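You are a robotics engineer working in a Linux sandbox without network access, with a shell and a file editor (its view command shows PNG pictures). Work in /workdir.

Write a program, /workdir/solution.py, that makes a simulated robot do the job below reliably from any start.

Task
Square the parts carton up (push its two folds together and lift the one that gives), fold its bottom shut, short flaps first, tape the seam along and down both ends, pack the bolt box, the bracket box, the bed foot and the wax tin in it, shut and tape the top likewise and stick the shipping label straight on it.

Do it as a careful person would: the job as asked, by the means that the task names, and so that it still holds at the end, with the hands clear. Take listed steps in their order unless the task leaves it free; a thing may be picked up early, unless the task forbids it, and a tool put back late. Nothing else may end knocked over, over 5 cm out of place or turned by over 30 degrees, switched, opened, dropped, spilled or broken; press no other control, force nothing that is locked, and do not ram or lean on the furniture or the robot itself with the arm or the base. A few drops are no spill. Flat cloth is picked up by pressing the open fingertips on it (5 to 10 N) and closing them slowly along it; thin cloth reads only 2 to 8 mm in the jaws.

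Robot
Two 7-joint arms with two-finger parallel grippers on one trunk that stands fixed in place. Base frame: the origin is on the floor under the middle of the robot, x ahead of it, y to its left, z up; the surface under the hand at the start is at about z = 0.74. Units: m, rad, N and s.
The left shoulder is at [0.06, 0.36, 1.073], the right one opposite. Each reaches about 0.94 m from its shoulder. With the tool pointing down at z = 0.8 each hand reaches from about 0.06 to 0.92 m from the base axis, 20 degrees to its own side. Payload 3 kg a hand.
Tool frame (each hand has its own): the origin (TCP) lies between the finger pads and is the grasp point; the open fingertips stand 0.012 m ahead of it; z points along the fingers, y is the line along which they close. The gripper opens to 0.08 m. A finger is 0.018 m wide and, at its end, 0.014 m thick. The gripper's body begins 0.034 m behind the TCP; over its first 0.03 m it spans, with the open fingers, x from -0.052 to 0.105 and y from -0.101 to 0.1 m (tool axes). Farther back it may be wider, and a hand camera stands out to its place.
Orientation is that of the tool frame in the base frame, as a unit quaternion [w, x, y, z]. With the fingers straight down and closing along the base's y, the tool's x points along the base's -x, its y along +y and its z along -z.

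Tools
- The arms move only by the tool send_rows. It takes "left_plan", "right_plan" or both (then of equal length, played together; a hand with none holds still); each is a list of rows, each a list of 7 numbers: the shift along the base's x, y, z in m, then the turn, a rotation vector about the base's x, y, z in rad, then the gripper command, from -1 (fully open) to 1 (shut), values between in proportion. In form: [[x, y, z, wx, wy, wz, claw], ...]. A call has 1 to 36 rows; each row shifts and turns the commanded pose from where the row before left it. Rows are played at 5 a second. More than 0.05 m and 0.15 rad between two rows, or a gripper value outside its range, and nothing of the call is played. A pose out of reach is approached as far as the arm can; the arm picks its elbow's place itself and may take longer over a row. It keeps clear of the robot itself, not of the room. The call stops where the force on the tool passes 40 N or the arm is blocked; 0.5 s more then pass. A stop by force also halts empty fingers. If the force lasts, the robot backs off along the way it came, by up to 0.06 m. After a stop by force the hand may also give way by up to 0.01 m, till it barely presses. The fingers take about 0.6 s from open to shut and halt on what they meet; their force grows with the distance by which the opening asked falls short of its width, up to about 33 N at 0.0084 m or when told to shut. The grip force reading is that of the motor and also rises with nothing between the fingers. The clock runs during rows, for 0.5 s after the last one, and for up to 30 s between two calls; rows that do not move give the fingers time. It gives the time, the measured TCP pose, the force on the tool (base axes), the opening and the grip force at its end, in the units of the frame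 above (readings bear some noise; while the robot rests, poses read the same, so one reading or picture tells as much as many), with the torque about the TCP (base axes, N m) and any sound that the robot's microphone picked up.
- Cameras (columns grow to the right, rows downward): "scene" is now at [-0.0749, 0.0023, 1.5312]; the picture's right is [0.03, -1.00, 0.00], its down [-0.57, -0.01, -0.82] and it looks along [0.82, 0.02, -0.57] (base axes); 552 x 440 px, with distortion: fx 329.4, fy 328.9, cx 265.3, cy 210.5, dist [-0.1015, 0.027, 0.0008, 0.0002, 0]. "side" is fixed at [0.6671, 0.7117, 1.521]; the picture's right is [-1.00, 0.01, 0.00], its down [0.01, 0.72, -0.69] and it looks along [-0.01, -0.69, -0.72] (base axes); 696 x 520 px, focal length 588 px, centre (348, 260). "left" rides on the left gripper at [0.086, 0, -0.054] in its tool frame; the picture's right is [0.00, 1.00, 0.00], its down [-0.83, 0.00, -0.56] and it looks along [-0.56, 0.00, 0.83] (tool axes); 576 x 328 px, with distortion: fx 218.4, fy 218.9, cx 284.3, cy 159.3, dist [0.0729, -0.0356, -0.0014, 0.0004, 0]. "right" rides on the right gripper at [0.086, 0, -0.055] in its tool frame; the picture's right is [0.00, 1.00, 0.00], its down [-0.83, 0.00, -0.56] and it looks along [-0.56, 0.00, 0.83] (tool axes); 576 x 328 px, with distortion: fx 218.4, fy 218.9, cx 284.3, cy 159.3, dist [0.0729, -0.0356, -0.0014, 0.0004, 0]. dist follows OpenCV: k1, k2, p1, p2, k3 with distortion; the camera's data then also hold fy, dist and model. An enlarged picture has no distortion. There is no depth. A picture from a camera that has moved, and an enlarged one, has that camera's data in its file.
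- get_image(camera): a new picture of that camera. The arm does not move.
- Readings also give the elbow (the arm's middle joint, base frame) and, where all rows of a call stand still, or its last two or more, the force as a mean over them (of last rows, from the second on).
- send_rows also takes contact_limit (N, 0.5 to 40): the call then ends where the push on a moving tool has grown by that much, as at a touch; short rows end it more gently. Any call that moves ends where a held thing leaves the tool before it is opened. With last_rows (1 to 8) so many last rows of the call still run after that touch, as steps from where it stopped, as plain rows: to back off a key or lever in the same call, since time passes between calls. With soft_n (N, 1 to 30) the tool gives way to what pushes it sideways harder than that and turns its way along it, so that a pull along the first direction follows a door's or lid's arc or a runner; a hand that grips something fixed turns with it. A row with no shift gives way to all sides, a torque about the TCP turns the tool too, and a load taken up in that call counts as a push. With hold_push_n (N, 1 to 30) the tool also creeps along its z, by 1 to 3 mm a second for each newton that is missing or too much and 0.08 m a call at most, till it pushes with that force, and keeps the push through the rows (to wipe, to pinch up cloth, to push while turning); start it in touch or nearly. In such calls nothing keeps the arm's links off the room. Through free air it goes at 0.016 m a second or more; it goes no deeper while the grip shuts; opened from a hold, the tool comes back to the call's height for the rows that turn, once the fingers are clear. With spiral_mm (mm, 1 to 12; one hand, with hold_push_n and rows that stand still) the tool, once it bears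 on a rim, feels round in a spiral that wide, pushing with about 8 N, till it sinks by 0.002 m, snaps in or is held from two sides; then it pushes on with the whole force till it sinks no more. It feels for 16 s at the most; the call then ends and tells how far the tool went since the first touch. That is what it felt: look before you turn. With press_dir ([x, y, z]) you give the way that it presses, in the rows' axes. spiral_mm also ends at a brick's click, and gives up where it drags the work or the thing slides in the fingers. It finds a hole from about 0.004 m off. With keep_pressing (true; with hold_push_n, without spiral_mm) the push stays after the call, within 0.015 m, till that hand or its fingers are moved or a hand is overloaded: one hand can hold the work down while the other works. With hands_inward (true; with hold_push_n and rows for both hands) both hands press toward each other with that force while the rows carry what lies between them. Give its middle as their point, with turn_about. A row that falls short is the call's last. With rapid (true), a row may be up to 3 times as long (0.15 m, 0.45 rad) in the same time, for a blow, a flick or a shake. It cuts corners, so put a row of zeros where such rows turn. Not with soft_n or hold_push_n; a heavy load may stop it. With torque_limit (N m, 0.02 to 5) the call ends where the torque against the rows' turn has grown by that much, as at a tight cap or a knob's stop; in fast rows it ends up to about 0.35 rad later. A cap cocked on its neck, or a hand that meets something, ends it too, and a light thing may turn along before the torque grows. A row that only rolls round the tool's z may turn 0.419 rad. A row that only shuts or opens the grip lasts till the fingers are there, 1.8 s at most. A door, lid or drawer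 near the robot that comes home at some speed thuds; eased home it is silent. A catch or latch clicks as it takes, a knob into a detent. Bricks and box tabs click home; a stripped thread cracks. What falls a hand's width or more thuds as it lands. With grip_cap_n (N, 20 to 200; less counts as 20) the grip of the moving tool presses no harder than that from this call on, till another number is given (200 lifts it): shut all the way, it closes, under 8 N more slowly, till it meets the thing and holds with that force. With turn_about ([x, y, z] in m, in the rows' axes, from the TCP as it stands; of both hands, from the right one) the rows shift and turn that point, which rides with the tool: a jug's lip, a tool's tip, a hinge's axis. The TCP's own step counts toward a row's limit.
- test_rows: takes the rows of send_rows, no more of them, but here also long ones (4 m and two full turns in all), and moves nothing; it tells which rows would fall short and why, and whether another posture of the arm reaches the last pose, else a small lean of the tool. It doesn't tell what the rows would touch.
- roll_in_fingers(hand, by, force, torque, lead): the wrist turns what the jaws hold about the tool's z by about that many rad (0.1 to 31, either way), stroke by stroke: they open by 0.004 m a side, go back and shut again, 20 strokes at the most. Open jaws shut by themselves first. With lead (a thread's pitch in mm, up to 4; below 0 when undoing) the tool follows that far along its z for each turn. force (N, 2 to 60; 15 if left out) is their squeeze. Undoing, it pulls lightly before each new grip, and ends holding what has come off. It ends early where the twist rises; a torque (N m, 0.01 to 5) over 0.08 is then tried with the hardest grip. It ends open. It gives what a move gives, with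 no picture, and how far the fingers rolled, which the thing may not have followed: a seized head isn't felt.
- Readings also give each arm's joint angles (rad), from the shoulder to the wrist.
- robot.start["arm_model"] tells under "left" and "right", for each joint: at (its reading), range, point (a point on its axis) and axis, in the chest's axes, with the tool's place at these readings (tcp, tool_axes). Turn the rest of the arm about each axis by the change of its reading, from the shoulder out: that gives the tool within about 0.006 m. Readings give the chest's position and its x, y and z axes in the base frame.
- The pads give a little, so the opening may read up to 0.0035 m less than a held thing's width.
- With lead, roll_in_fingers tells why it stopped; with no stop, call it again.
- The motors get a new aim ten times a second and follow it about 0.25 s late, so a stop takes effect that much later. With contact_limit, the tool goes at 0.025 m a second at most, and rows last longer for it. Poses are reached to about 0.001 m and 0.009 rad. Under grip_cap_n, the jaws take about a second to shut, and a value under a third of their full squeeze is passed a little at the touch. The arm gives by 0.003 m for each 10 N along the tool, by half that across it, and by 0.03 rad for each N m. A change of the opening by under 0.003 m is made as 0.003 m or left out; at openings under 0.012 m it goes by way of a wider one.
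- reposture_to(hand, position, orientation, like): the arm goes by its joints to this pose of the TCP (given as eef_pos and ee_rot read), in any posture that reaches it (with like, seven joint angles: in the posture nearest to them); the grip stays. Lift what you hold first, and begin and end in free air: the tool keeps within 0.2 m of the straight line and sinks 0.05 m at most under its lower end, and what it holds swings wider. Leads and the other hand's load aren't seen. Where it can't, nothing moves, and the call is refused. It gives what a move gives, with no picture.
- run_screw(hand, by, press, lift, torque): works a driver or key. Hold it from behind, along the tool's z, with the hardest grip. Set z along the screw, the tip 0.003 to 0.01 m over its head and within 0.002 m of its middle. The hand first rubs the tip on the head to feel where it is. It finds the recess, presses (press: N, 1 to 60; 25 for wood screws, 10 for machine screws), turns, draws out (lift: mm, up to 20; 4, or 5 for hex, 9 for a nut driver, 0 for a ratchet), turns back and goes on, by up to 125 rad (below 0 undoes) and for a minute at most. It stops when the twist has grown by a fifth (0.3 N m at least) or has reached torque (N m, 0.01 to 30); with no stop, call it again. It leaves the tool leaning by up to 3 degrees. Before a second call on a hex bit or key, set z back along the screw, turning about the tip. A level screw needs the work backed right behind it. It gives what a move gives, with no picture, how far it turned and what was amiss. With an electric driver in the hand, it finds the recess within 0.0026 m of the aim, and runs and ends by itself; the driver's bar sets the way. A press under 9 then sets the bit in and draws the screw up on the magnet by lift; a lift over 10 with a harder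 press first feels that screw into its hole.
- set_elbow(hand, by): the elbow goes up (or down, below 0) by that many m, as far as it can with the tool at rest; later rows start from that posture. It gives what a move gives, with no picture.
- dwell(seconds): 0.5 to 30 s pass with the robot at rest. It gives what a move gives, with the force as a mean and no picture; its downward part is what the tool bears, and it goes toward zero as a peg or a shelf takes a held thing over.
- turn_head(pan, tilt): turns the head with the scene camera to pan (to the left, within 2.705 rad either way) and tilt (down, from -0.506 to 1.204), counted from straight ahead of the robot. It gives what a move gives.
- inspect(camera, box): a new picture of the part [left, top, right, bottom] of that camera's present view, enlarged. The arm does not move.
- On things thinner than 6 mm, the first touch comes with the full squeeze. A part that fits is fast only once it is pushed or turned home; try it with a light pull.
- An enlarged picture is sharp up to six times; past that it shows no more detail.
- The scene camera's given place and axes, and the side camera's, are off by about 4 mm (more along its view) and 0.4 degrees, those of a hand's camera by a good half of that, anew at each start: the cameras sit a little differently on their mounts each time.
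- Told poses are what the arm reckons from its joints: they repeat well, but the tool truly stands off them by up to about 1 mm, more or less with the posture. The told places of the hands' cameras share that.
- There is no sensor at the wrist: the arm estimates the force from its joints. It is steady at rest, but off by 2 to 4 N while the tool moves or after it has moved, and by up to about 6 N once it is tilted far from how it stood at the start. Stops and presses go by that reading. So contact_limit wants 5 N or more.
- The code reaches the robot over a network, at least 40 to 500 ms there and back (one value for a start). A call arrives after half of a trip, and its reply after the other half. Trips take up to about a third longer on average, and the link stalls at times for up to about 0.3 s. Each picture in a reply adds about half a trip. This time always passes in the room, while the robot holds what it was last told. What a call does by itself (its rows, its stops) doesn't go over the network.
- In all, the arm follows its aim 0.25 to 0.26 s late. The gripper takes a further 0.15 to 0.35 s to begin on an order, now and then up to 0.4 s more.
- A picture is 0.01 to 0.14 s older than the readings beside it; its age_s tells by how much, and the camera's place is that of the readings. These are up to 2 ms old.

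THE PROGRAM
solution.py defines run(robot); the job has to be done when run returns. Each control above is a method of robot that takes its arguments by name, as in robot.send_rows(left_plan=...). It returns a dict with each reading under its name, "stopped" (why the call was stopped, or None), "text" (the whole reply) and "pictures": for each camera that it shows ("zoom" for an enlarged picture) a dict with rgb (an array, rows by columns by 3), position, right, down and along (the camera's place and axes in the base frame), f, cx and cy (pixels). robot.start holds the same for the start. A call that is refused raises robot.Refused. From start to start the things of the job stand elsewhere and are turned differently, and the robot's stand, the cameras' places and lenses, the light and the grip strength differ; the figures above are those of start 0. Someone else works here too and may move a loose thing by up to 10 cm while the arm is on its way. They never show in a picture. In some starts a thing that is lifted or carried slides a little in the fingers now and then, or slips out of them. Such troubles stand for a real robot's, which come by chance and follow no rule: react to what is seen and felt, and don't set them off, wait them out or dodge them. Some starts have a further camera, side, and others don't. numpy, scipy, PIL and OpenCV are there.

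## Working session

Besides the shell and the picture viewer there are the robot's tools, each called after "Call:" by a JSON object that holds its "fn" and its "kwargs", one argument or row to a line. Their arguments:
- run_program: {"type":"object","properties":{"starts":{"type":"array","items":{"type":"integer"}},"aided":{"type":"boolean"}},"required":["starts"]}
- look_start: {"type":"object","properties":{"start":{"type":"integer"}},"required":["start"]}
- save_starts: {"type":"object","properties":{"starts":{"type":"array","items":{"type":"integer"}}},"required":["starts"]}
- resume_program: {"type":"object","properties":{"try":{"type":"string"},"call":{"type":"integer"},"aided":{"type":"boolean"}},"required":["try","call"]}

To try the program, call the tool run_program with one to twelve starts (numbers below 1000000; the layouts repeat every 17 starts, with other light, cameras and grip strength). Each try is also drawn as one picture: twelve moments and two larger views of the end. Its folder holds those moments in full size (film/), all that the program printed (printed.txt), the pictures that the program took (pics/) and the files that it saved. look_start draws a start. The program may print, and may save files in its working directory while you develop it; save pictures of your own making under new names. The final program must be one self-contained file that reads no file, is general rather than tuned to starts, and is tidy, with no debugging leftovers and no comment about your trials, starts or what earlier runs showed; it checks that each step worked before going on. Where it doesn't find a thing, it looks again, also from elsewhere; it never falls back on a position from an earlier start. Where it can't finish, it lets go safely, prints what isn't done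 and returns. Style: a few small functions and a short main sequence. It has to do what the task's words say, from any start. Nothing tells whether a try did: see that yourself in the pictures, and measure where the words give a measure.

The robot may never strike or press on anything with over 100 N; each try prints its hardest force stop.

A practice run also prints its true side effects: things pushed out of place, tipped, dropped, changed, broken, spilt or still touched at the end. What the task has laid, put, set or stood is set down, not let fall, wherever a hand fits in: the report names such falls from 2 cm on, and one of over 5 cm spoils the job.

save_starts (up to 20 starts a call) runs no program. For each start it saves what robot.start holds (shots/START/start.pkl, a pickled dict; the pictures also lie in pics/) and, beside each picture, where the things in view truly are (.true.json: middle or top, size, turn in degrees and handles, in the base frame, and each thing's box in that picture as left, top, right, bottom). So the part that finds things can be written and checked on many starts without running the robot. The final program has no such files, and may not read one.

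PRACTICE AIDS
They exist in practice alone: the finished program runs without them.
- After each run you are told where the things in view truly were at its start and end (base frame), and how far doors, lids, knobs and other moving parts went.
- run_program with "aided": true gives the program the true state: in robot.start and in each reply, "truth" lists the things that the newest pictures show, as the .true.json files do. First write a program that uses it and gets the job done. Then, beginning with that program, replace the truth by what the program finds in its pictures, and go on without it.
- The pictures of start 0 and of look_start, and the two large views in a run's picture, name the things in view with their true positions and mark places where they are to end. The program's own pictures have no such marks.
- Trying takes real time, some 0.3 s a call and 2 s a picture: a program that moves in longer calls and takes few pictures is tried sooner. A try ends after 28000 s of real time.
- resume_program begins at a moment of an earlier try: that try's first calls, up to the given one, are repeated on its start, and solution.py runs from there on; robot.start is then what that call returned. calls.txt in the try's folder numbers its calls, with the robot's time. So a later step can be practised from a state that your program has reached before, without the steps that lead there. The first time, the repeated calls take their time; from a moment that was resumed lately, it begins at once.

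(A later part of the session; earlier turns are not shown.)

```bash
cd /workdir/dev; cat src/20_vision.py src/90_dev.py; cat mk lg t0.py t6.py
```

```text
# ---------------------------------------------------------------- seeing

GRID_STEP = 0.005
GRID = np.stack(np.meshgrid(np.arange(0.45, 1.02, GRID_STEP), np.arange(-0.7, 0.7, GRID_STEP), [TABLE], indexing="ij"), -1)[:, :, 0]


def ramp(value, none, full):
    return np.clip((value - none) / (full - none), 0, 1)


def colour_shares(redder, bluer, lighter):
    """How much each pixel is of each colour, given the logarithms of how it differs from the table."""
    warm = ramp(redder, 0.12, 0.22)
    shares = {"red": ramp(redder, 0.42, 0.62) * ramp(bluer, -0.3, -0.2),
              "orange": warm * ramp(bluer, -0.36, -0.46),
              "white": ramp(lighter, -0.05, 0.2) * ramp(bluer, 0.02, 0.1) * ramp(redder, 0.35, 0.25),
              "blue": ramp(bluer - redder, 0.1, 0.25),
              "green": ramp(redder, -0.05, -0.14) * ramp(bluer, 0.05, -0.05),
              "grey": ramp(redder, 0.04, 0.09) * ramp(redder, 0.26, 0.2) * ramp(bluer, -0.14, -0.06) * ramp(lighter, -0.1, -0.3)}
    shares["table"] = np.clip(1 - warm - sum(shares.values()), 0, 1)
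    shares["brown"] = np.clip(warm - shares["red"] - shares["white"], 0, 1)
    return shares


class View:
    """A picture from a hand's camera, without its distortion and sorted into colours."""

    def __init__(self, picture):
        self.position = np.array(picture["position"])
        lens = np.array([[picture["f"], 0, picture["cx"]], [0, picture["fy"], picture["cy"]], [0, 0, 1]])
        self.matrix = lens @ [picture["right"], picture["down"], picture["along"]]
        rgb = cv2.undistort(picture["rgb"], lens, np.array(picture["dist"], float))
        red, green, blue = cv2.split(np.log(cv2.GaussianBlur(rgb.astype(np.float32), (0, 0), 0.6) + 8))
        self.colour = np.dstack([red - green, blue - green, green])
        slope = np.hypot(*np.gradient(green))
        self.edges = cv2.GaussianBlur(ramp(slope, 0.01, 0.08), (0, 0), 1.5)

        rows, columns = np.indices(green.shape)
        rays = np.dstack([columns, rows, np.ones_like(rows)]) @ np.linalg.inv(self.matrix).T
        self.ground = (self.position + rays * (TABLE - self.position[2]) / np.minimum(rays[..., 2:], -1e-3))[..., :2]
        fingers = (rows > picture["cy"] + 0.27 * picture["f"]) & (np.abs(columns - picture["cx"]) > 0.3 * picture["f"])
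        usable = ~fingers & (rgb.max(axis=2) > 0) & (np.abs(self.ground - [0.85, 0]) < [0.45, 0.8]).all(axis=2)

        greenish = usable & (red - green < 0.04) & (blue - green < -0.08)
        if greenish.mean() < 0.02:
            raise Snag("the table is out of sight")
        self.colour -= np.median(self.colour[greenish], axis=0)
        self.shares = colour_shares(*cv2.split(self.colour))

        bare = usable & (self.shares["table"] > 0.9) & (self.colour[..., 2] > -0.6)
        self.outline = cv2.convexHull(cv2.findNonZero(cv2.erode(bare.astype(np.uint8), np.ones((7, 7)))))[:, 0]
        self.whole = np.ones_like(green)
        self.known = usable * cv2.fillConvexPoly(np.zeros_like(green), self.outline, 1)

    def project(self, points):
        image = (points - self.position) @ self.matrix.T
        return image[..., :2] / np.maximum(image[..., 2:], 0.01)

    def sample(self, image, points):
        return cv2.remap(image, self.project(points).astype(np.float32), None, cv2.INTER_LINEAR)

    def paint(self, place, coats):
        """Fills the outline of each (corners, image) pair from its image; gives the patch and where it lies."""
        turn, origin, size = spin(Z, place.yaw).T, place.point(), self.known.shape[::-1]
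        hulls = [cv2.convexHull((16 * self.project(origin + solid @ turn)).astype(np.int32))[:, 0] for solid, _ in coats]
        pixels = np.clip(np.vstack(hulls) // 16, 0, np.subtract(size, 2))
        (left, top), (right, bottom) = pixels.min(axis=0), pixels.max(axis=0) + 2
        window = np.s_[top:bottom, left:right]
        patch = np.zeros_like(self.known[window])
        for hull, (_, image) in zip(hulls, coats):
            mask = cv2.fillConvexPoly(np.zeros(patch.shape, np.uint8), hull - 16 * np.int32([left, top]), 1, shift=4)
            cv2.copyTo(image[window], mask, patch)
        return patch, window

    def total(self, place, coats):
        return float(self.paint(place, coats)[0].sum())

    def along_edge(self, place, start, end):
        """The length, in pixels, over which an edge shows on this line."""
        points = place.point() + np.linspace(start, end, 25)[None] @ spin(Z, place.yaw).T
        return float(self.sample(self.edges, points)[0, 1:] @ np.linalg.norm(np.diff(self.project(points[0]), axis=0), axis=1))

    def evidence(self, colours, known):
        """For a thing of these colours: 1 where they show, -1 on the bare table, a little against on other things."""
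        own = np.minimum(sum(self.shares[name] for name in colours), 1)
        return known * (1.3 * own - 0.7 * self.shares["table"] - 0.3)

    def likely_places(self, thing, known):
        """The few places at which all of the thing's colours show, with bare table around them."""
        main = thing.coats[0][1]
        points, radius = GRID + main.height * Z, main.width / 2
        likely = np.minimum(disc_mean(self.sample(self.shares["table"], points), 3 * radius), 0.4)
        for colours, _ in thing.coats:
            likely *= disc_mean(self.sample(known * sum(self.shares[name] for name in colours), points), 1.2 * radius)
        peaks, least = [], 0.2 * likely.max()
        while len(peaks) < 3 and likely.max() > max(least, 1e-3):
            peaks.append(GRID.reshape(-1, 3)[likely.argmax()])
            likely[np.linalg.norm(GRID - peaks[-1], axis=2) < 3 * radius] = 0
        return [[Place(*Place(x, y, yaw).point(-main.along, -main.across)[:2], yaw) for yaw in thing.headings]
                for x, y, _ in peaks]

    def fit(self, thing, known, starts):
        """The best place for the thing near these starts, and how well it matches: 1 at the most."""
        coats = [(corners(part), self.evidence(colours, known)) for colours, part in thing.coats]
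        score = partial(self.total, coats=coats)
        _, rough = max((climb(score, start, dict(x=0.008, y=0.008), 1) for start in starts), key=itemgetter(0))
        top, best = climb(score, rough, dict(x=0.006, y=0.006, yaw=6 * (len(thing.headings) > 1)))
        return best, top / max(self.total(best, [(solid, self.whole) for solid, _ in coats]), 50)

    def search(self, thing, others):
        """Fits the thing wherever it may be, leaving out the `others`, which are (place, solids) pairs."""
        known = self.known.copy()
        for place, solids in others:
            patch, window = self.paint(place, [(solid, self.whole) for solid in solids])
            known[window] *= 1 - patch
        known = cv2.erode(known, np.ones((5, 5)))
        for starts in self.likely_places(thing, known):
            place, match = self.fit(thing, known, starts)
            table, around = (self.total(place, [(corners(part, 0.015), image) for part in thing.parts]
                                        + [(corners(part), 0 * image) for part in thing.parts])
                             for image in (known * self.shares["table"], known))
            yield place, match * min(table / (0.7 * around + 30), 1) ** 2


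def climb(score, start, steps, rounds=4):
    """Changes the fields named in `steps`, by ever smaller steps, while the score rises."""
    best, top = start, score(start)
    for scale in 0.5 ** np.arange(rounds):
        before = -np.inf
        while top > before:
            before = top
            for (field, step), sign in product(steps.items(), (scale, -scale)):
                trial = replace(best, **{field: getattr(best, field) + sign * step})
                if (value := score(trial)) > top:
                    best, top = trial, value
    return top, best


def disc_mean(image, radius):
    reach = round(radius / GRID_STEP)
    disc = cv2.getStructuringElement(cv2.MORPH_ELLIPSE, (2 * reach + 1,) * 2).astype(np.float32)
    return cv2.filter2D(image, -1, disc / disc.sum(), borderType=cv2.BORDER_CONSTANT)


class Scene:
    """Finds things by fitting their silhouettes to the colours in some views."""

    def __init__(self, pictures):
        self.views = [View(picture) for picture in pictures]

    def inside_table(self, points):
        outline = cv2.convexHull(np.float32([view.ground[row, column] for view in self.views for column, row in view.outline]))
        return np.array([cv2.pointPolygonTest(outline, point[:2], True) for point in points])

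    def carton(self, shapes):
        """The carton, in the one of these shapes that fits best; flaps that are not shut may stand at any angle."""
        evidence = [view.evidence(["brown"], view.known) for view in self.views]

        def covered(carton, images=evidence):
            solids = carton_solids(carton)
            return sum(view.total(carton, [(solid, image) for solid in solids]) for view, image in zip(self.views, images))

        def score(carton):
            flaps = carton_solids(carton)[1:]
            return covered(carton) + 4 * sum(view.along_edge(carton, *flap[1::2]) for flap in flaps for view in self.views)

        brown = sum(view.sample(image, GRID) for view, image in zip(self.views, evidence))
        x, y, _ = GRID.reshape(-1, 3)[disc_mean(brown, 0.12).argmax()]
        fits = []
        for shape in shapes:
            _, rough = max((climb(covered, replace(shape, x=x, y=y, yaw=yaw), dict(x=0.02, y=0.02, yaw=12), 2)
                            for yaw in (0, 45, 90, 135)), key=itemgetter(0))
            bends = (dict(opening=8) if isinstance(shape, Lying) else
                     dict(long_flaps=16, short_flaps=16) if shape.long_flaps < 90 else {})
            fits.append(climb(score, rough, dict(x=0.006, y=0.006, yaw=3, **bends)))
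        _, best = max(fits, key=itemgetter(0))
        if covered(best) > 0.6 * covered(best, [view.known for view in self.views]) > 2000:
            return best.facing(90 if isinstance(best, Lying) else SPOT.yaw)

    def thing(self, thing, others):
        """Where the thing stands, as the nearer camera sees it."""
        fits = [(match - 0.5 * abs(place.y - view.position[1]), place)
                for view in self.views for place, match in view.search(thing, others) if match > 0.35]
        return max(fits, key=itemgetter(0))[1] if fits else None

    def thing_near(self, thing, place):
        place, match = max((view.fit(thing, view.known, [place]) for view in self.views), key=itemgetter(1))
        return place if match > 0.35 else None

    def yellowing(self, carton, along, down=0.0):
        """How much yellower than the card on both sides the seam is there, or the end wall `down` from it."""
        points = np.array([[carton.point(along, across + offset, carton.rim + CARD - down) for offset in (-0.008, 0, 0.008)]
                           for across in (-0.055, 0, 0.055)])
        view = min(self.views, key=lambda view: np.linalg.norm(view.position - points[1, 1]))
        left, middle, right = np.median(view.sample(view.colour, points)[..., 1], axis=1)
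        return min(left, right) - middle

    def tape_along(self, carton):
        return all(self.yellowing(carton, along) > 0.12 for along in (-0.08, 0, 0.08))

    def tape_down_ends(self, carton):
        return all(self.yellowing(carton, side * (HALF_L + CARD / 2), 0.025) > 0.08 for side in (1, -1))

    def contents(self, carton):
        """The colours, in each view, of the part of the carton in which the items are stacked."""
        points = np.array([[carton.point(along, across, TABLE + 0.04) for along in np.linspace(-0.03, 0.03, 13)]
                           for across in np.linspace(-0.07, 0.07, 29)])
        return np.array([view.sample(view.colour, points) for view in self.views])


# ================================================================ development harness
import pickle, time, sys, os
np.set_printoptions(precision=3, suppress=True, linewidth=200)
_LOG = open('log.txt', 'w')
def log(*a): print(*a, file=_LOG, flush=True)
FIRST = 0; LAST = 99; EXTRA_CAMS = (); CALLS = [0]
_move = Rig.move
def _logged(self, *a, **k):
    try:
        _move(self, *a, **k)
    except Snag as e:
        f = sys._getframe(1)
        while f.f_code.co_name in ('both', 'travel', 'grip', 'press', '<lambda>'): f = f.f_back
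        log('!  STOP', f.f_code.co_name, f.f_lineno, 'call', CALLS[0], str(e)[:200]); raise
    finally:
        f = sys._getframe(1)
        while f.f_code.co_name in ('both', 'travel', 'grip', 'press', '<lambda>'): f = f.f_back
        o = '.%5.1f #%d %s%s' % (self.state['t'], CALLS[0], f.f_code.co_name[:12], '' if sys._getframe(1) is f else '/' + sys._getframe(1).f_code.co_name[:2])
        show = False
        for h in SIDE:
            if h in k:
                F = np.array(self.state[h + '_wrist_force']); e = (self.pose(h).p - self.aim[h].p) * 1e3
                r = Rotation.from_matrix(self.pose(h).R @ self.aim[h].R.T).magnitude()
                if np.abs(F).max() > 5 or np.abs(e).max() > 2.5 or r > 0.04 or sys._getframe(1).f_code.co_name == 'grip':
                    show = True
                    o += ' %s F%d,%d,%d e%.0f,%.0f,%.0f g%.1f' % (h[0], *F.round(), *e, self.gap(h) * 1e3) + (' r%.2f' % r if r > 0.04 else '')
        snd = [l for l in self.state['text'].split('\n') if 'sound' in l or 'short' in l]
        if show or snd: log(('!' if snd else '') + o, *[x[:100] for x in snd])
Rig.move = _logged
_N = [0]; TRUTH = {}; SEEN = {}
def _pictures(self, cameras):
    T = {}; P = {}
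    for c in (*cameras, *(EXTRA_CAMS if len(cameras) > 1 else ())):
        r = self.robot.get_image(camera=c); t = r.get('truth') or []
        for x in (t.get('things', []) if isinstance(t, dict) else t): T[x['name']] = x
        P[c] = r['pictures'][c]
    _N[0] += 1; TRUTH.clear(); TRUTH.update(T); tag = sys._getframe(1).f_code.co_name
    pickle.dump((P, T, {h: (*self.pose(h)[:2], self.gap(h)) for h in SIDE}, STEP[0]), open('L%02d_%s.pkl' % (_N[0], STEP[0]), 'wb'))
    o = ''
    for k, x in T.items():
        if 'centre' in x and 'tilt' in x and not k.startswith('parts carton'):
            v = np.r_[x['centre'], x['yaw'], x['tilt']]
            if k in SEEN and (np.abs(v - SEEN[k])[:3].max() > 0.004 or abs(v[4] - SEEN[k][4]) > 5): o += ' | %s %.3f,%.3f,%.3f y%.0f t%.0f' % (k, *v)
            SEEN[k] = v
    if 'parts carton' in T: o = fmt(true_any(T)) + o
    log('%5.1f #%d L%02d %s %s' % (self.state['t'], CALLS[0], _N[0], STEP[0] + ('' if tag == 'scenes' else '*'), o))
    return [P[c] for c in cameras]
Rig.pictures = _pictures
def true_any(T):
    f = T['parts carton']; c = np.array(f['centre'])
    a = next((v['now'] if ('left' in k or 'right' in k) else 180 - v['now'] for k, v in T.items() if k.endswith('wall') and 'now' in v), None)
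    if not 60 < f['tilt'] < 120:
        p = Place(*c[:2], f['yaw']).facing(90); a = 0 if a is None else a
        return Lying(*p.point(-0.075 * cos(a))[:2], p.yaw, a)
    a = 88 if a is None else a
    n = spin(Z, f['yaw']) @ Y
    n = n * np.sign(n @ (np.mean([v.get('centre', v.get('top')) for k, v in T.items() if k.startswith('parts carton ') and 'front' not in k] or [c], 0) - c))
    down = c[2] > 0.83; u = np.cross(n, Z) * (1 if down else -1)
    m = c + HALF_W * (n * sin(a) + u * cos(a)); w = 'bottom' if down else 'top'
    def mean(*names):
        v = [T['parts carton %s %s flap' % (k, w)]['now'] for k in names if 'parts carton %s %s flap' % (k, w) in T]
        return float(np.mean(v)) if v else 90.
    return Carton(m[0], m[1], f['yaw'], UPSIDE_DOWN if down else UPRIGHT, mean('front', 'back'), mean('left', 'right'), a - 90).facing(-45)
def fmt(p): return ' '.join('%s%.3f' % (k[:1], v) if k in ('x', 'y') else '%s%.0f' % (k[:2], v) if k != 'rim' else 'UP' if v < 0.88 else 'DN' for k, v in vars(p).items())
_see=Job.see_carton
def _see_logged(self, *stages):
    f = _see(self, *stages); o = '   saw ' + fmt(f).replace(' sk0', '')
    if 'parts carton' in TRUTH:
        c = true_any(TRUTH); e = 1e3 * (f.x - c.x), 1e3 * (f.y - c.y), wrap(f.yaw - c.yaw, 180)
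        o = ('!' if np.hypot(*e[:2]) > 6 or abs(e[2]) > 3 or type(f) != type(c) else ' ') + '  saw %s e%.0f,%.0f,%.1f' % (fmt(f).split(' ', 3)[3].replace(' sk0', ''), *e)
    log(o); return f
Job.see_carton = _see_logged
def _err(thing, p):
    x = TRUTH.get(thing.name)
    if not x or not p: return None
    return 1e3 * (p.x - x['centre'][0]), 1e3 * (p.y - x['centre'][1]), wrap(p.yaw - x['yaw'], 360 if thing is GUN else 180) * (len(thing.headings) > 1)
_find = Job.find
def _find_logged(self, thing, scene):
    p = _find(self, thing, scene); e = _err(thing, p)
    if e and (np.hypot(*e[:2]) > 12 or abs(e[2]) > 8): log('!  found', thing.name, 'e%.0f,%.0f,%.0f' % e)
    return p
Job.find = _find_logged
_near = Scene.thing_near
def _near_logged(self, thing, place):
    p = _near(self, thing, place); e = _err(FEEDER if thing is STUCK_LABEL else thing, p)
    log('   near', thing.name, p and 'moved %.0f,%.0f,%.0f' % (1e3 * (p.x - place.x), 1e3 * (p.y - place.y), p.yaw - place.yaw), 'e%.1f,%.1f,%.1f' % e if e else ''); return p
Scene.thing_near = _near_logged
for _name, _st in (('tape_along', ((-0.08, 0), (0, 0), (0.08, 0))), ('tape_down_ends', [(sd * 0.1136, d) for sd in (1, -1) for d in (0.015, 0.025, 0.04, 0.055)])):
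    def _w(self, c, f=getattr(Scene, _name), st=_st, n=_name):
        log('  ', n, *['%.2f' % self.yellowing(c, *a) for a in st]); return f(self, c)
    setattr(Scene, _name, _w)
_pack = pack
def pack(job, item):
    if item.name in job.contents_before:
        next(job.scenes()); c = job.scene.contents(job.scene.carton([Carton(0, 0, 0, job.rim, *OPENED)]))
        log('   changed', (np.abs(c - job.contents_before[item.name]).max(axis=3) > 0.15).mean(axis=(1, 2)).round(2))
    return _pack(job, item)
STEPS = [(n, partial(pack, item=st.keywords['item']) if isinstance(st, partial) else st) for n, st in STEPS]
_lay = lay_tape
def in_hand(rig):
    rig.pictures(['right']); x = TRUTH.get(GUN.name)
    if x: P = rig.pose('right'); log('   gun in hand', (1e3 * P.R.T @ (x['centre'] - P.p)).round(1), 'tilt', x['tilt'], 'gap %.1f' % (1e3 * rig.gap('right')))
def lay_tape(rig, carton):
    in_hand(rig); _lay(rig, carton); in_hand(rig)
_stick = stick_label
def stick_label(rig, carton):
    rig.pictures(['left']); _stick(rig, carton)
def project(P, pts):
    d = np.asarray(pts, float) - P['position']
    z = d @ P['along']; x = d @ P['right'] / z; y = d @ P['down'] / z
    if P.get('dist') is not None:
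        k1, k2, p1, p2, k3 = P['dist']; r2 = x * x + y * y; s = 1 + k1 * r2 + k2 * r2 * r2 + k3 * r2 ** 3
        x, y = x * s + 2 * p1 * x * y + p2 * (r2 + 2 * x * x), y * s + p1 * (r2 + 2 * y * y) + 2 * p2 * x * y
    return np.stack([P['cx'] + P['f'] * x, P['cy'] + P.get('fy', P['f']) * y], -1)
STEP = ['']
_complete = complete
def complete(job, step):
    STEP[0] = getattr(step, '__name__', None) or 'pack' + step.keywords['item'].name[:3].strip()
    def logged(job):
        try: return step(job)
        except (Snag, job.rig.robot.Refused) as e: log('!  SNAG', type(e).__name__, str(e)[:200]); raise
    _complete(job, logged)
_move_item = move_item
def move_item(job, item, g, *a):
    lean = [np.degrees(np.arcsin(p.R[2, 0])) for p in (g.pick, g.put)]
    log('   grasp %s %s y%d>%d d%d>%d roll%d r%d to %s' % (item.name, g.hand[0], wrist_yaw(g.hand, g.pick.R), wrist_yaw(g.hand, g.put.R), *np.round(lean), np.degrees(np.arcsin(g.pick.R[2, 1])), 1e3 * g.room, g.put.p))
    _move_item(job, item, g, *a)
class Counted:
    def __init__(s, robot): s._r = robot; s.start = robot.start; s.Refused = robot.Refused
    def __getattr__(s, name):
        def call(**k):
            CALLS[0] += 1; return getattr(s._r, name)(**k)
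        return call
def prepare(job): pass
def finish(job): pass
def run(robot):
    robot = Counted(robot)
    if 'left_eef_pos' not in robot.start: robot.start = robot.dwell(seconds=0.5)
    job = Job(robot); rig = job.rig
    for h in SIDE:
        rig.aim[h] = rig.aim[h]._replace(gap=SHUT if rig.state[h + '_grasp_force'] > 10 else min(rig.gap(h), OPEN))
    try:
        prepare(job)
        for _, step in STEPS[FIRST:LAST]: complete(job, step)
        finish(job); log('DONE t=%.0f' % rig.state['t'])
    except Exception as e:
        import traceback; tb = traceback.extract_tb(e.__traceback__)
        log('! EXC', repr(e)[:200], [(f.name, f.lineno) for f in tb][1:])
#!/bin/bash
cd /workdir/dev; cat src/[1-8]*.py src/90_dev.py "$@" > ../solution.py; python3 -m py_compile ../solution.py
#!/bin/bash
# lg [n last runs] [grep -v pattern]
date +%T; for d in $(ls -d /workdir/runs/*/|tail -${1:-1}); do echo "== $(basename $d)"; cat $d/log.txt | sed 's/  */ /g; s/\[ /[/g; s/ \]/]/g' | grep -v -E "${2:-^\.}" | cut -c1-220; done

FIRST = 5; LAST = 6
SHOT = [0]
def snap(rig, pt, half=0.14, cams=('scene',)):
    for cam in cams:
        P = SNAPCAM.setdefault(cam, None) or rig.robot.get_image(camera=cam)['pictures'][cam]; SNAPCAM[cam] = P
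        u, w = project(P, pt); k = half * P['f'] / ((pt - P['position']) @ P['along'])
        r = rig.robot.inspect(camera=cam, box=[int(u - k), int(w - k), int(u + k), int(w + k)])
        SHOT[0] += 1; cv2.imwrite('S%02d.png' % SHOT[0], r['pictures']['zoom']['rgb'][:, :, ::-1])
SNAPCAM = {}
_m2 = Rig.move
def _snapping(self, *a, **k):
    _m2(self, *a, **k); f = sys._getframe(1)
    if f.f_code.co_name == 'lay_tape' and 'right' in k:
        c = f.f_locals['carton']; N[0] += 1
        if N[0] in (3, 6, 7, 8, 9, 10, 11, 12): snap(self, c.point(z=c.rim), 0.17)
N = [0]
Rig.move = _snapping
_l2 = lay_tape
def lay_tape(rig, carton):
    _l2(rig, carton); raise Failed('one pass')
```

```bash
cd /workdir/dev; cat src/30_carton.py src/50_pack.py src/60_label.py; ls /workdir; ls /workdir/* -d | head -30; nproc
```

```text
# ---------------------------------------------------------------- squaring and turning the carton

def on_flat(flat, side, height, gap=SHUT):
    return at(flat.point(side * 0.13, 0.03, TABLE + height), tool(0, -10), gap=gap)


def slide_flat(rig, flat, goal):
    """Drags the flat carton to `goal` under a fingertip of each hand."""
    rig.both(lambda side: [on_flat(flat, side, 0.03), on_flat(flat, side, 0.0055)], speed=0.012)
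    rig.both(lambda side: [on_flat(flat.toward(goal, share), side, 0.0055) for share in (0.33, 0.67, 1)], speed=0.02)
    rig.both(lambda side: on_flat(goal, side, 0.05))


def rising_fold(flat, angle, inward=0.0, up=0.0):
    """A point just under the right fold, when the short walls have risen to `angle`."""
    return flat.point(-FLAT_L + 0.15 * (1 - cos(angle)) + inward, 0,
                      TABLE + 0.002 + 0.15 * max(sin(angle) - 0.04, 0) + up)


def break_open(rig, flat):
    """Pushes the folds together and lifts the right one till the flat carton has given."""
    def finger(side, angle, squeeze, up=0.0):
        point = rising_fold(flat, angle, squeeze, up) if side < 0 else flat.point(FLAT_L - squeeze, 0, TABLE + 0.002 + up)
        return at(point, tool(flat.yaw - 90), (0, -side * 0.014, 0.012), SHUT)

    rig.travel(**{hand: finger(side, 0, -0.014, 0.025) for hand, side in SIDE.items()})
    rig.both(lambda side: [finger(side, *step) for step in
                           ((0, -0.014), (0, 0.008), (5, 0.008), (5, 0.015), (9, 0.015), (15, 0.011), (22, 0.006), (30, 0.003))],
             speed=0.005)
    if (rig.pose("left").p - rig.aim["left"].p)[1] > 0.006:
        rig.both(lambda side: [finger(side, 0, 0.005), finger(side, 0, -0.01)], speed=0.008)
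        raise Snag("the folds did not give")
    rig.both(lambda side: [finger(side, *step) for step in
                           ((34, 0.002), (20, -0.002), (8, -0.004), (8, -0.02), (8, -0.02, 0.06))], speed=0.015)


def square_up(rig, flat):
    """Lifts the right fold against the left hand and bends the creases past square."""
    def backstop(outward, height=0.002):
        return at(flat.point(FLAT_L + outward, 0, TABLE + height), tool(flat.yaw - 180),
                  (-0.009, 0, 0.012), gap=0.05)

    def hook(angle, inward=0.0, up=0.0, lean=13):
        """The outer finger at the rising fold, the inner one over the panel that it carries."""
        return at(rising_fold(flat, angle, inward, up), tool(flat.yaw - 90, 0, lean), (0, -0.04, 0.012), OPEN)

    rig.travel(0.86, left=backstop(0.014, 0.03), right=hook(6, -0.014, 0.03))
    rig.move(left=backstop(0.014), right=hook(6, -0.014), speed=0.006)
    squeeze = {6: 0.007, 14: 0.006, 22: 0.005, 30: 0.003}
    rig.move(left=[backstop(-s) for s in squeeze.values()],
             right=[hook(angle, s) for angle, s in squeeze.items()], speed=0.007)
    angles = range(40, 91, 10)
    # From half way on, the rising wall leans on the left hand's body, which makes room.
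    rig.move(left=[backstop(max(-0.002, 0.043 - 0.054 * cos(a) / sin(a))) for a in angles],
             right=[hook(a) for a in angles], speed=0.014)
    rig.move(right=hook(90, 0, 0.003, lean=1), speed=0.004)
    rig.move(left=[backstop(0.06, 0.03), backstop(0.16, 0.25)])
    rig.move(right=[hook(a, 0, 0.004, lean=0) for a in range(100, 141, 10)], speed=0.014)
    rig.robot.dwell(seconds=CREASE_TIME)
    rig.move(right=[hook(a, 0, 0.017, lean=0) for a in range(140, 99, -10)] + [hook(90, 0, 0.06, lean=0)], speed=0.02)


def stand_up(rig, tube, spot):
    """Takes the lying tube by its upper flap and stands it on its far end."""
    def held(share, lift, back=0.0, gap=None):
        place, roll = tube.toward(spot.facing(90), share), 90 * share
        middle = place.point(z=TABLE + (WALL / 2 + FLAP) * sin(roll) + 0.0785 * cos(roll) + lift)
        grasp = [-0.112 - back, -HALF_W * cos(tube.opening), HALF_W]
        return Pose(middle + spin(Z, place.yaw - 90) @ spin(Y, roll) @ grasp,
                    tool(place.yaw - 180, 0, 90 - roll), gap)

    rig.reposture("left", held(0, 0.06, 0.08), [0.99, 0.4, -0.13, 2.48, -2.25, 1.36, 1.4])
    rig.move(left=[held(0, 0, 0.05, 0.052), held(0, 0)], speed=0.025)
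    pinch_card(rig)
    rig.move(left=[held(share, 0.045) for share in (0, 0.25, 0.5, 0.75, 1)], speed=0.025, turn=0.11)
    rig.move(left=held(1, 0), speed=0.012)
    rig.grip("left", 0.05)
    rig.move(left=held(1, 0, 0.06))


def pinch_card(rig):
    rig.grip("left", SHUT)
    if not 0.5 * CARD < rig.gap("left") < 2 * CARD:
        raise Snag("missed the flap")


def shift_by_flap(rig, carton, spot):
    """Brings the open carton to the work spot by its left long flap."""
    def held(share, lift=0.0, back=0.0, gap=None):
        place, reach = carton.toward(spot, share), FLAP - 0.016 + back
        return Pose(place.point(0, HALF_W - reach * sin(carton.long_flaps), carton.rim + reach * cos(carton.long_flaps) + lift),
                    tool(place.yaw, 0, np.clip(carton.long_flaps, -20, 20)), gap)

    rig.travel(1.06, left=held(0, back=0.05, gap=0.06))
    rig.move(left=held(0), speed=0.02)
    pinch_card(rig)
    rig.move(left=[held(share, 0.005) for share in (0, 0.25, 0.5, 0.75, 1)] + [held(1)], speed=0.03)
    rig.grip("left", 0.05)
    rig.move(left=held(1, back=0.05))


def turn_over(rig, carton, spot):
    """Clamps the carton between both hands and turns it end over end onto its taped bottom."""
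    def clamp(side, z, share=0.0, angle=0, off=-0.004):
        place = carton.toward(Place(0.665, spot.y, 0), share)
        frame = spin(Z, place.yaw) @ spin(Y, angle)
        lean = (50 if angle < 90 else 25) * cos(angle)
        reach = HALF_W + CARD / 2 + 0.012 * cos(lean) + 0.009 * abs(sin(lean)) + off
        return Pose(place.point(z=z + 0.012 * abs(sin(lean))) + frame @ [-0.04, side * reach, 0],
                    frame @ tool(-90 * side, lean - 90), OPEN)

    grasp = UPSIDE_DOWN - 0.058
    rest = UPRIGHT + UPSIDE_DOWN - WALL - grasp
    rig.travel(0.96, **{hand: clamp(side, grasp + 0.03, off=0.016) for hand, side in SIDE.items()})
    rig.both(lambda side: [clamp(side, grasp, off=0.012), clamp(side, grasp)], speed=0.008)
    try:
        rig.both(lambda side: [clamp(side, grasp + 0.02, share) for share in (0, 0.25, 0.5, 0.75, 1)]
                 + [clamp(side, 0.925, 1, angle) for angle in range(0, 151, 15)]
                 + [clamp(side, 0.89, 1, 165), clamp(side, rest + 0.025, 1, 180)], speed=0.025, turn=0.11)
    except Snag:
        rig.set_down(BOTH)
        raise
    rig.both(lambda side: [clamp(side, rest, 1, 180), clamp(side, rest, 1, 180, 0.015)], speed=0.008)
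    rig.both(lambda side: clamp(side, rest + 0.1, 1, 180, 0.06))


# ---------------------------------------------------------------- the flaps

def on_short_flap(carton, side, inward, height):
    """The inner fingertip, `inward` of the short flap's crease and `height` over it."""
    lean = max(np.interp(inward, (-0.09, -0.03, 0.02), (16, 11, 0)), np.interp(height, (0.02, 0.055), (0, 6)))
    return at(carton.point(-side * (HALF_L - inward), 0, carton.rim - CARD + height),
              tool(carton.yaw + 90 - 15 * side, -lean), (0, -side * 0.047, 0.012), OPEN)


def on_long_flap(carton, side, inward, height):
    """Both fingertips, `inward` of the long flap's crease and `height` over it."""
    lean = np.interp(inward, (-0.09, -0.02), (0, 22))
    return at(carton.point(0, side * (HALF_W - inward), carton.rim + height),
              tool(carton.yaw - 90 * side, -lean), gap=OPEN)


def bend_flaps(rig, finger, carton, path, way_out):
    """Takes both hands, mirrored, through (inward, height) points and lets the creases set."""
    rig.travel(**{hand: finger(carton, side, *path[0]) for hand, side in SIDE.items()})
    rig.both(lambda side: [finger(carton, side, *point) for point in path[1:]], speed=0.016)
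    rig.robot.dwell(seconds=CREASE_TIME)
    rig.both(lambda side: [finger(carton, side, *point) for point in way_out], speed=0.025)


def behind_flap(angle):
    """Points that take a fingertip down outside a flap at `angle`, and raise a spread flap."""
    outside, top = FLAP * sin(min(angle, 0)) - 0.03, FLAP * cos(min(angle, 0))
    return ([(outside, top + 0.03), (outside, top - 0.032)]
            + [(0.06 * sin(a) - 0.009, 0.06 * cos(a) - 0.004) for a in range(-45, 0, 15) if a > angle])


def fold_short_flaps(rig, carton):
    """Bends the short flaps well past level, so that they stay down."""
    bend_flaps(rig, on_short_flap, carton,
               behind_flap(carton.short_flaps)
               + [(-0.009, 0.06), (0.021, 0.053), (0.04, 0.029), (0.045, 0.002), (0.049, -0.017),
                  (0.037, -0.033), (0.027, -0.038), (0.02, -0.038)],
               [(0.037, -0.036), (0.042, 0.03)])


def fold_long_flaps(rig, carton):
    """Bends the long flaps down to level; they spring back half way."""
    bend_flaps(rig, on_long_flap, carton,
               behind_flap(carton.long_flaps)
               + [(-0.008, 0.063), (0.014, 0.061), (0.028, 0.052), (0.038, 0.039), (0.042, 0.026),
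                  (0.042, 0.014), (0.04, 0.002)],
               [(0.036, 0.03), (0.02, 0.08)])


def spread_long_flaps(rig, carton):
    bend_flaps(rig, on_long_flap, carton,
               [(0.03, 0.11), (0.03, 0.055)]
               + [(0.055 * sin(a) + 0.008 * cos(a), 0.055 * cos(a) + 0.004) for a in range(0, -121, -20)],
               [(-0.045, 0.05), (-0.045, 0.09)])


def spread_short_flaps(rig, carton):
    bend_flaps(rig, on_short_flap, carton,
               [(0.025, 0.11), (0.025, 0.055)]
               + [(0.055 * sin(a) + 0.008 * cos(a), 0.055 * cos(a)) for a in range(0, -76, -15)],
               [(-0.03, 0.05), (-0.02, 0.09)])


# ---------------------------------------------------------------- planning grasps

def balls(xs, ys, zs, radius):
    return [(x, y, z, radius) for x in xs for y in ys for z in zs]


# The hand as balls in the tool frame: body, camera, plug, last link and, at the end, the fingers.
HAND = np.array(balls((-0.018, 0, 0.018), np.linspace(-0.089, 0.089, 11), (-0.046, -0.07, -0.093), 0.012)
                + balls((0.079, 0.095), (-0.006, 0.006), (-0.059, -0.072), 0.011)
                + balls((-0.041,), (-0.03, 0, 0.03), (-0.053, -0.07), 0.012)
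                + balls((0,), (0,), (-0.15, -0.18, -0.21), 0.052)
                + balls((0,), (-0.045, 0.045), (0.002, -0.012, -0.027), 0.01))
FLAT_CARTON = [Part(2 * FLAT_L, 2 * FLAT_W, 0.0125)]
OPEN_CARTON = [Part(0.335, 0.155, 0.162), Part(0.225, 0.295, 0.14)]
FLOOR = TABLE + CARD

# The hand only fits into the carton with its fingers closing along it, so the items make two stacks at its middle.
# For each item: its place across the carton, the height at which it is let go, the hand's turn and its leans.
Stowage = namedtuple("Stowage", "across release turn leans")
STOWAGE = {"bolt box": Stowage(0.031, FLOOR + 0.006, -90, (25, 30)),
           "bracket box": Stowage(0.034, FLOOR + 0.038, 90, (-5, 0)),
           "bed foot": Stowage(-0.045, FLOOR + 0.013, 90, (25,)),
           "wax tin": Stowage(-0.044, FLOOR + 0.041, 90, (15, 20))}

Grasp = namedtuple("Grasp", "hand pick put room")


def hand_points(pose):
    return pose.p + HAND[:, :3] @ pose.R.T


def forearm_points(hand, pose):
    """The wrist's centre, and the forearm's end, which carries it from one side."""
    centre = wrist(hand, pose)
    aside = np.cross(centre - pose.p, pose.R[:, 2])
    return [centre, centre + 0.08 * SIDE[hand] * aside / np.linalg.norm(aside)]


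def play(hand, pose):
    """How far the arm is from being stretched straight, and its wrist from its stops in turning and bending."""
    span, fingers = wrist(hand, pose) - SHOULDER[hand], pose.R[:, 2]
    length, heading = np.linalg.norm(span), np.arctan2(span[1], span[0])
    twist = abs(SIDE[hand] * (wrist_yaw(hand, pose.R) - np.degrees(heading)) + 45)
    forearm_slope = np.arcsin(span[2] / length) - np.arccos(min((length ** 2 + 0.0475) / (0.786 * length), 1))
    bend = forearm_slope + np.arctan2(-fingers[2], fingers[:2] @ [np.cos(heading), np.sin(heading)])
    return min(reach_left(hand, pose), 0.002 * (145 - twist), 0.05 * (bend + 0.2))


def distances(points, obstacles):
    """Each point's distance from the nearest of the obstacles, which are (place, parts) pairs."""
    gaps = []
    for place, parts in obstacles:
        for part in parts:
            d = np.abs((points - place.point(part.along, part.across)) @ spin(Z, place.yaw))
            if part.round:
                d[:, 0], d[:, 1] = np.hypot(d[:, 0], d[:, 1]), 0
            gaps.append(np.linalg.norm(np.maximum(d - [part.length / 2, part.width / 2, part.height], 0), axis=1))
    return np.min(gaps, axis=0)


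def room_at(hand, pose, obstacles):
    """The least margin that the arm has in this pose: in its reach, over the table and among the obstacles."""
    reach = play(hand, pose)
    if reach < 0:
        return reach
    points, radii = np.vstack([forearm_points(hand, pose), hand_points(pose)]), np.r_[0.06, 0.055, HAND[:, 3]]
    return min(reach, (points[:, 2] - radii - TABLE)[:-6].min(), (distances(points, obstacles) - radii).min())


def on_item(item, point, yaw, lean, offset=0.0, roll=0):
    """The hand high up on an item that stands on `point`."""
    part = item.parts[0]
    height = max(part.height - (0.008 if roll else 0.003),
                 0.004 + 0.012 * cos(lean) + 0.009 * abs(sin(lean)) + 0.048 * abs(sin(roll)))
    return Pose(point + spin(Z, yaw) @ [offset, 0, height], tool(yaw, 0, roll) @ spin(Y, lean))


def best_of(options):
    """Of (grasp, cost) pairs, the grasp with the most room that reaches least toward the back of the table."""
    def merit(option):
        (hand, pick, put, room), cost = option
        outermost = (hand_points(pick)[:, 0] + HAND[:, 3]).max()
        turning = abs(wrist_yaw(hand, pick.R) - wrist_yaw(hand, put.R))
        return min(room, 0.012) + 0.1 * min(room, 0.04) - 0.15 * max(outermost - 0.95, 0) - 1.5e-5 * turning - cost

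    return max(options, key=merit)[0]


def plan_packing(item, place, carton, obstacles):
    """Chooses the hand, its heading and its lean for taking the item straight into the carton."""
    part, (across, release, turn, leans) = item.parts[0], STOWAGE[item.name]
    headings, offsets = (range(0, 360, 15), [0]) if part.round else ([place.yaw, place.yaw + 180], [0, -0.012, 0.012])
    options = []
    for hand, yaw, lean, offset, tilt in product(SIDE, headings, leans, offsets, (0, -10, 10)):
        pick = on_item(item, place.point(), yaw, lean + tilt, offset)
        put = on_item(item, carton.point(0, across, release + abs(sin(tilt)) * part.length / 4),
                      carton.yaw + turn, lean, offset)
        room = min(play(hand, put), room_at(hand, pick, [*obstacles, (carton, OPEN_CARTON)]))
        options.append((Grasp(hand, pick, put, room), 0.3 * abs(offset) + 0.0005 * abs(tilt)))
    return best_of(options)


def plan_fetching(item, place, carton, obstacles, free_places):
    """For an item that cannot be packed from where it stands: a move to a place from which it can."""
    headings, offset = (range(0, 360, 10), 0.007) if item.parts[0].round else (place.yaw + np.r_[0, 180], 0.02)
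    options = []
    for hand, yaw, askew, lean, shift, roll in product(SIDE, headings, [0] if item.parts[0].round else [0, -15, 15],
                                                       range(-35, 56, 5), (0, -offset, offset), (0, -16, 16)):
        pick = on_item(item, place.point(), yaw + askew, lean, shift, roll)
        options.append((Grasp(hand, pick, pick, room_at(hand, pick, obstacles)),
                        0.0002 * abs(roll) + 0.0001 * abs(askew) + 0.00002 * abs(lean) + 0.05 * abs(shift)))
    hand, pick, _, room = best_of(options)
    puts = []
    for free, turn in product(free_places if room > 0 else [], (0, 45, -45, 90, -90)):
        goal = replace(free, yaw=place.yaw + turn)
        put = shifted(carried(pick, place, goal), 0.003 * Z)
        if room_at(hand, put, obstacles) > min(room, 0.012):
            puts.append((plan_packing(item, goal, carton, obstacles).room, put))
            if puts[-1][0] > 0.01 or len(puts) > 20:
                break
    if not puts:
        raise Snag(f"no room for a hand at the {item.name}")
    return Grasp(hand, pick, max(puts, key=lambda option: option[0])[1], room)


# ---------------------------------------------------------------- packing

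def way_into(carton, item):
    """Shifts from the item's place in the carton: in clear of the wall, then over to it, past the other stack."""
    across, release, _, _ = STOWAGE[item.name]
    inward, rim = -0.012 * np.sign(across) * spin(Z, carton.yaw) @ Y, (carton.rim - release) * Z
    return [inward + rim + 0.03 * Z, inward + rim - 0.008 * Z, rim - 0.028 * Z]


def carry(rig, item, grasp, way, clear):
    """Takes the item from under the hand, over things at the height `clear`, and sets it down by `way`."""
    hand, pick, put, _ = grasp
    width, way = item.parts[0].width, [shifted(put, shift) for shift in way]
    rig.move(speed=0.015, **{hand: [shifted(pick, 0.03 * Z), pick]})
    rig.grip(hand, SHUT)
    if not -0.005 < rig.gap(hand) - width < 0.012:
        raise Snag(f"missed the {item.name}")
    try:
        rig.move(speed=0.015, **{hand: shifted(pick, 0.03 * Z)})
        rig.travel(clear, **{hand: way[0]})
        rig.move(speed=0.012, **{hand: [*way[1:], put]})
    except Snag:
        if rig.holds(hand):
            rig.travel(clear, **{hand: shifted(pick, 0.03 * Z)})
        raise
    rig.grip(hand, width + 0.02)
    rig.move(speed=0.02, **{hand: way[::-1]})


# ---------------------------------------------------------------- the label

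LABEL_ACROSS = -0.038                    # beside the seam, on the near flap
LABEL_POSTURE = [-0.9, 1.1, 1.2, 1.9, -1.9, 0.7, -0.3]


def on_label(label, back=0.0, up=0.0, gap=None):
    """The left hand at the end of the label that overhangs its feeder."""
    return at(label.point(0, -0.0515, TABLE + 0.077 + up), tool(label.yaw, 0, 52), (0, 0, back), gap)


def reach_label(rig, label):
    rig.reposture("left", on_label(label, 0.035, 0.13), LABEL_POSTURE)
    rig.move(left=on_label(label, 0.035, gap=0.048))


def take_label(rig, label):
    rig.move(left=on_label(label), speed=0.012)
    rig.grip("left", SHUT)
    rig.move(left=[on_label(label, up=0.05), on_label(label, 0.015, 0.11)], speed=0.008)


def over_carton(carton, along, height):
    """The left hand holding the label steeply, to lay it down toward the far end."""
    return Pose(carton.point(along, LABEL_ACROSS, carton.rim + CARD + height), tool(carton.yaw - 90, 0, 30))


def rub_down(rig, carton, points, stay=False):
    """Presses the right fingertips on (along, across) points of the label."""
    def finger(along, across, height):
        return at(carton.point(along, LABEL_ACROSS + across, carton.rim + CARD + height),
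                  tool(carton.yaw + 135, -60), (0.009, 0, 0.012), SHUT)

    for point in points:
        rig.move(right=finger(*point, 0.012), speed=0.025)
        rig.press("right", finger(*point, 0), 0.006)
        if not (stay and point == points[-1]):
            rig.move(right=finger(*point, 0.012), speed=0.015)


def stick_label(rig, carton):
    """Lays the label on; the right hand holds it down while it is peeled off the left finger."""
    beside = at(carton.point(0.08, LABEL_ACROSS - 0.06, carton.rim + 0.04), tool(carton.yaw + 135, -60), gap=SHUT)
    rig.travel(0.99, left=over_carton(carton, 0, 0.125), right=beside)
    rig.move(left=[over_carton(carton, -0.008, 0.07), over_carton(carton, -0.026, 0.048),
                   over_carton(carton, -0.0335, 0.033)], speed=0.007)
    rub_down(rig, carton, [(0.035, -0.018), (0.008, -0.018)], stay=True)
    rig.grip("left", 0.015)
    rig.move(left=[over_carton(carton, -0.06, 0.045), over_carton(carton, -0.09, 0.07)], speed=0.007)
    rig.move(left=over_carton(carton, -0.14, 0.17), right=shifted(rig.aim["right"], 0.018 * Z))
    rub_down(rig, carton, [(-0.025, 0), (-0.042, 0), (0, 0), (0.04, 0.01)])
    rig.move(right=beside)
__pycache__
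dev
pics
runs
shots
solution.py
start0
/workdir/__pycache__
/workdir/dev
/workdir/pics
/workdir/runs
/workdir/shots
/workdir/solution.py
/workdir/start0
2
```

```bash
cd /workdir; ls runs | tail -8; ls runs/050*/ | head -40; dev/lg 1 '^zzz'; cat /tmp/w/sm.py /tmp/w/g1.py dev/pv.py
```

```text
046_start14
047_start1
047_start10
047_start14
047_start7
049_start17
049_start20
050_start17
L01_tape.pkl
L02_tape.pkl
L03_tape.pkl
L04_tape.pkl
S01.png
S02.png
S03.png
S04.png
S05.png
S06.png
S07.png
S08.png
calls.txt
film
film.png
log.txt
pics
printed.txt
solution.py
10:54:29
== 050_start17
166.1 #3 L01 tape x0.659 y0.047 ya-47 DN lo47 sh93 sk-3
! saw DN lo90 sh95 e-4,7,0.5
 tape_along -0.04 -0.19 -0.01
! saw DN lo50 sh81 e-4,5,0.1
172.9 #6 L02 tape* x0.659 y0.047 ya-47 DN lo47 sh93 sk-3
 near red tape gun moved 3,-2,0 e2.5,-0.3,-0.2
.178.2 #9 _snapping r F0,1,-6 e-1,-0,-0 g21.8
.183.0 #10 _snapping r F0,2,-6 e-1,-2,-1 g21.8
183.0 #11 L03 tape* x0.659 y0.047 ya-47 DN lo47 sh93 sk-3 | red tape gun 0.768,-0.249,1.032 y-39 t86
 gun in hand [31.1 -17.3 12.7] tilt 86 gap 21.8
.189.2 #14 _snapping l F0,1,13 e0,0,4 g79.4
.190.2 #15 _snapping l F-3,5,20 e0,-0,7 g78.7
.191.0 #16 _snapping l F-4,6,27 e0,-0,11 g79.0
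.193.2 #17 _snapping r F1,-1,-7 e-1,-1,1 g21.8
.195.4 #19 _snapping r F0,0,-9 e-1,-2,0 g21.8
.198.2 #20 _snapping r F6,-6,-9 e2,-7,1 g21.8
.200.8 #23 _snapping r F1,1,-8 e-2,-1,0 g21.8
.204.3 #25 _snapping r F1,0,-7 e-2,-1,-0 g21.8
.208.3 #27 _snapping r F0,0,-6 e-2,-1,0 g21.8
.210.5 #30 _snapping r F4,1,3 e-2,-2,3 g21.8
.211.3 #31 _snapping r F4,0,6 e-3,-2,5 g21.8
.213.3 #32 _snapping r F2,-1,5 e-3,-2,5 g21.8
.218.5 #34 _snapping l F1,6,-1 e-1,-0,-1 g49.9
.221.1 #36 _snapping l F-3,8,24 e0,0,8 g50.2
.221.9 #37 _snapping l F-2,7,29 e0,0,11 g50.2
.225.1 #38 _snapping r F-1,0,2 e-3,-1,3 g21.8
.236.9 #41 _snapping r F1,0,-6 e-2,-3,0 g21.8
.239.8 #43 _snapping r F-6,12,-4 e-9,3,3 g21.8
.241.2 #45 _snapping r F0,0,-9 e-2,-2,-0 g21.8
.244.6 #48 _snapping r F1,0,-5 e-1,-2,1 g21.8
.247.9 #51 _snapping r F0,0,-6 e-2,-2,-1 g21.8
247.9 #52 L04 tape* x0.674 y0.045 ya-42 DN lo53 sh93 sk-2
 gun in hand [31.9 -18.1 12.9] tilt 86 gap 21.8
.253.6 #53 _snapping r F1,-2,-8 e-2,-1,-1 g21.8
! EXC Failed('one pass') [('complete', 1415), ('complete', 1273), ('logged', 1413), ('tape', 1199), ('lay_tape', 1461)]
import sys,glob,cv2,numpy as np
d=sorted(glob.glob('/workdir/runs/*/'))[-1] if len(sys.argv)<4 else '/workdir/runs/'+sys.argv[3]; cols=int(sys.argv[1]); S=int(sys.argv[2]); T=[]
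for f in sorted(glob.glob(d+'/S*.png')):
    im=cv2.resize(cv2.imread(f),(S,S),interpolation=cv2.INTER_AREA); cv2.putText(im,f[-7:-4],(3,12),0,0.45,(0,255,255)); T.append(im)
T+=[np.zeros_like(T[0])]*(-len(T)%cols)
cv2.imwrite('/tmp/m.png',np.vstack([np.hstack(T[i:i+cols]) for i in range(0,len(T),cols)]))
import sys; sys.path.insert(0,'/workdir/dev'); import vd,glob; globals().update(vd.load())
np.set_printoptions(precision=1,suppress=True,linewidth=200)
first=True
for f in sorted(glob.glob('/workdir/runs/0*/L*tape.pkl')):
    d=pickle.load(open(f,'rb')); P,T,H=d[:3]; x=T.get('red tape gun')
    if not x or x['centre'][2]<0.9: continue
    if first: print(x); first=False
    p,R,g=H['right']; fr=R@tool(90,-63).T
    print(f[14:-4],'tilt',x['tilt'],'yaw',x['yaw'],{k:(1e3*fr.T@(np.array(v)-p)) for k,v in x.items() if k in('centre','top')},[1e3*fr.T@(np.array(h if not isinstance(h,dict) else h.get('centre',h.get('at')))-p) for h in x.get('handles',[])])
import sys,pickle,cv2,numpy as np,glob
# pv.py cols  run:Lnn:cam ...
cols=int(sys.argv[1]); T=[]
for a in sys.argv[2:]:
    r,l,cams=a.split(':'); f=sorted(glob.glob(f'/workdir/runs/{r}/L{int(l):02d}_*.pkl'))[0]; P=pickle.load(open(f,'rb'))[0]
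    for c in cams:
        im=cv2.resize(P[{'l':'left','r':'right','s':'scene'}[c]]['rgb'][:,:,::-1],(576,328)).copy(); cv2.putText(im,a[:-len(cams)]+c,(3,12),0,0.45,(0,255,255)); T.append(im)
T+=[np.zeros_like(T[0])]*(-len(T)%cols)
cv2.imwrite('/tmp/m.png',np.vstack([np.hstack(T[i:i+cols]) for i in range(0,len(T),cols)]))
```

```bash
cd /workdir; python3 /tmp/w/sm.py 4 380; python3 /tmp/w/g1.py; cat start0/pics/000_scene.true.json 2>/dev/null | head -50; ls start0/pics
```

```text
{'name': 'red tape gun', 'centre': [0.682, 0.043, 0.931], 'size': [0.307, 0.125, 0.058], 'yaw': 127.0, 'tilt': 90, 'foot_top_z': [0.775, 1.088], 'handles': [[0.712, 0.003, 1.013]]}
047_start14/L43_tape tilt 90 yaw 127.0 {'centre': array([-272.3,  197.2,   16. ])} [array([-232.2,  137.3,   79.5])]
049_start17/L14_tape tilt 86 yaw -40.0 {'centre': array([ 17.6,  -2.6, -33. ])} [array([-0.1,  3.3, 59.9])]
049_start17/L15_tape tilt 85 yaw -43.0 {'centre': array([ 17.2,  -3. , -34.2])} [array([ 0.6,  4. , 58.4])]
049_start17/L18_tape tilt 86 yaw -39.0 {'centre': array([ 17.9,  -1.7, -33.6])} [array([ 0.6,  3.7, 60.1])]
049_start17/L19_tape tilt 86 yaw -40.0 {'centre': array([ 17.3,  -2.1, -34.1])} [array([ 0.6,  3. , 59.3])]
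049_start17/L24_tape tilt 86 yaw -39.0 {'centre': array([ 17.1,  -2.3, -33.9])} [array([ 0.4,  3.9, 59.5])]
049_start17/L25_tape tilt 86 yaw -40.0 {'centre': array([ 17.1,  -2.6, -34.3])} [array([ 0.7,  4.3, 59. ])]
049_start17/L44_tape tilt 86 yaw -39.0 {'centre': array([ 17.7,  -3.4, -33.6])} [array([ 0.1,  2.8, 59.3])]
049_start17/L45_tape tilt 86 yaw -41.0 {'centre': array([ 17.6,  -3. , -32.9])} [array([ 0.9,  3.4, 59.8])]
049_start17/L50_tape tilt 86 yaw -40.0 {'centre': array([ 17.5,  -2.5, -33.9])} [array([ 0.2,  4.5, 58.6])]
049_start17/L51_tape tilt 86 yaw -42.0 {'centre': array([ 17.5,  -3.6, -33.6])} [array([ 0.2,  4.1, 59.1])]
049_start17/L56_tape tilt 87 yaw -38.0 {'centre': array([ 17.8,  -2.2, -32.3])} [array([-0.5,  4.3, 60.4])]
049_start20/L12_tape tilt 86 yaw -38.0 {'centre': array([ 17.1,  -3.3, -39. ])} [array([-0.1,  3.2, 54.9])]
049_start20/L13_tape tilt 87 yaw -38.0 {'centre': array([ 16.9,  -2.7, -38.1])} [array([-0.1,  3.3, 55.5])]
049_start20/L32_tape tilt 86 yaw -40.0 {'centre': array([ 17.2,  -3. , -39.1])} [array([-0.7,  4.1, 54.9])]
049_start20/L33_tape tilt 84 yaw -48.0 {'centre': array([ 16.7,  -4.1, -35.9])} [array([-0. ,  5.9, 56.5])]
049_start20/L38_tape tilt 86 yaw -39.0 {'centre': array([ 17.1,  -4. , -37.4])} [array([-0.8,  2.9, 55.4])]
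049_start20/L39_tape tilt 86 yaw -40.0 {'centre': array([ 17.2,  -4. , -36.8])} [array([-0.2,  2.6, 55.7])]
050_start17/L03_tape tilt 86 yaw -39.0 {'centre': array([ 17.3,  -2.8, -33.4])} [array([-0.3,  3. , 59.5])]
050_start17/L04_tape tilt 86 yaw -41.0 {'centre': array([ 18.1,  -3. , -34.3])} [array([ 0.6,  3.3, 59.2])]
000_left.json
000_left.png
000_right.json
000_right.png
000_scene.json
000_scene.png
000_side.json
000_side.png
```

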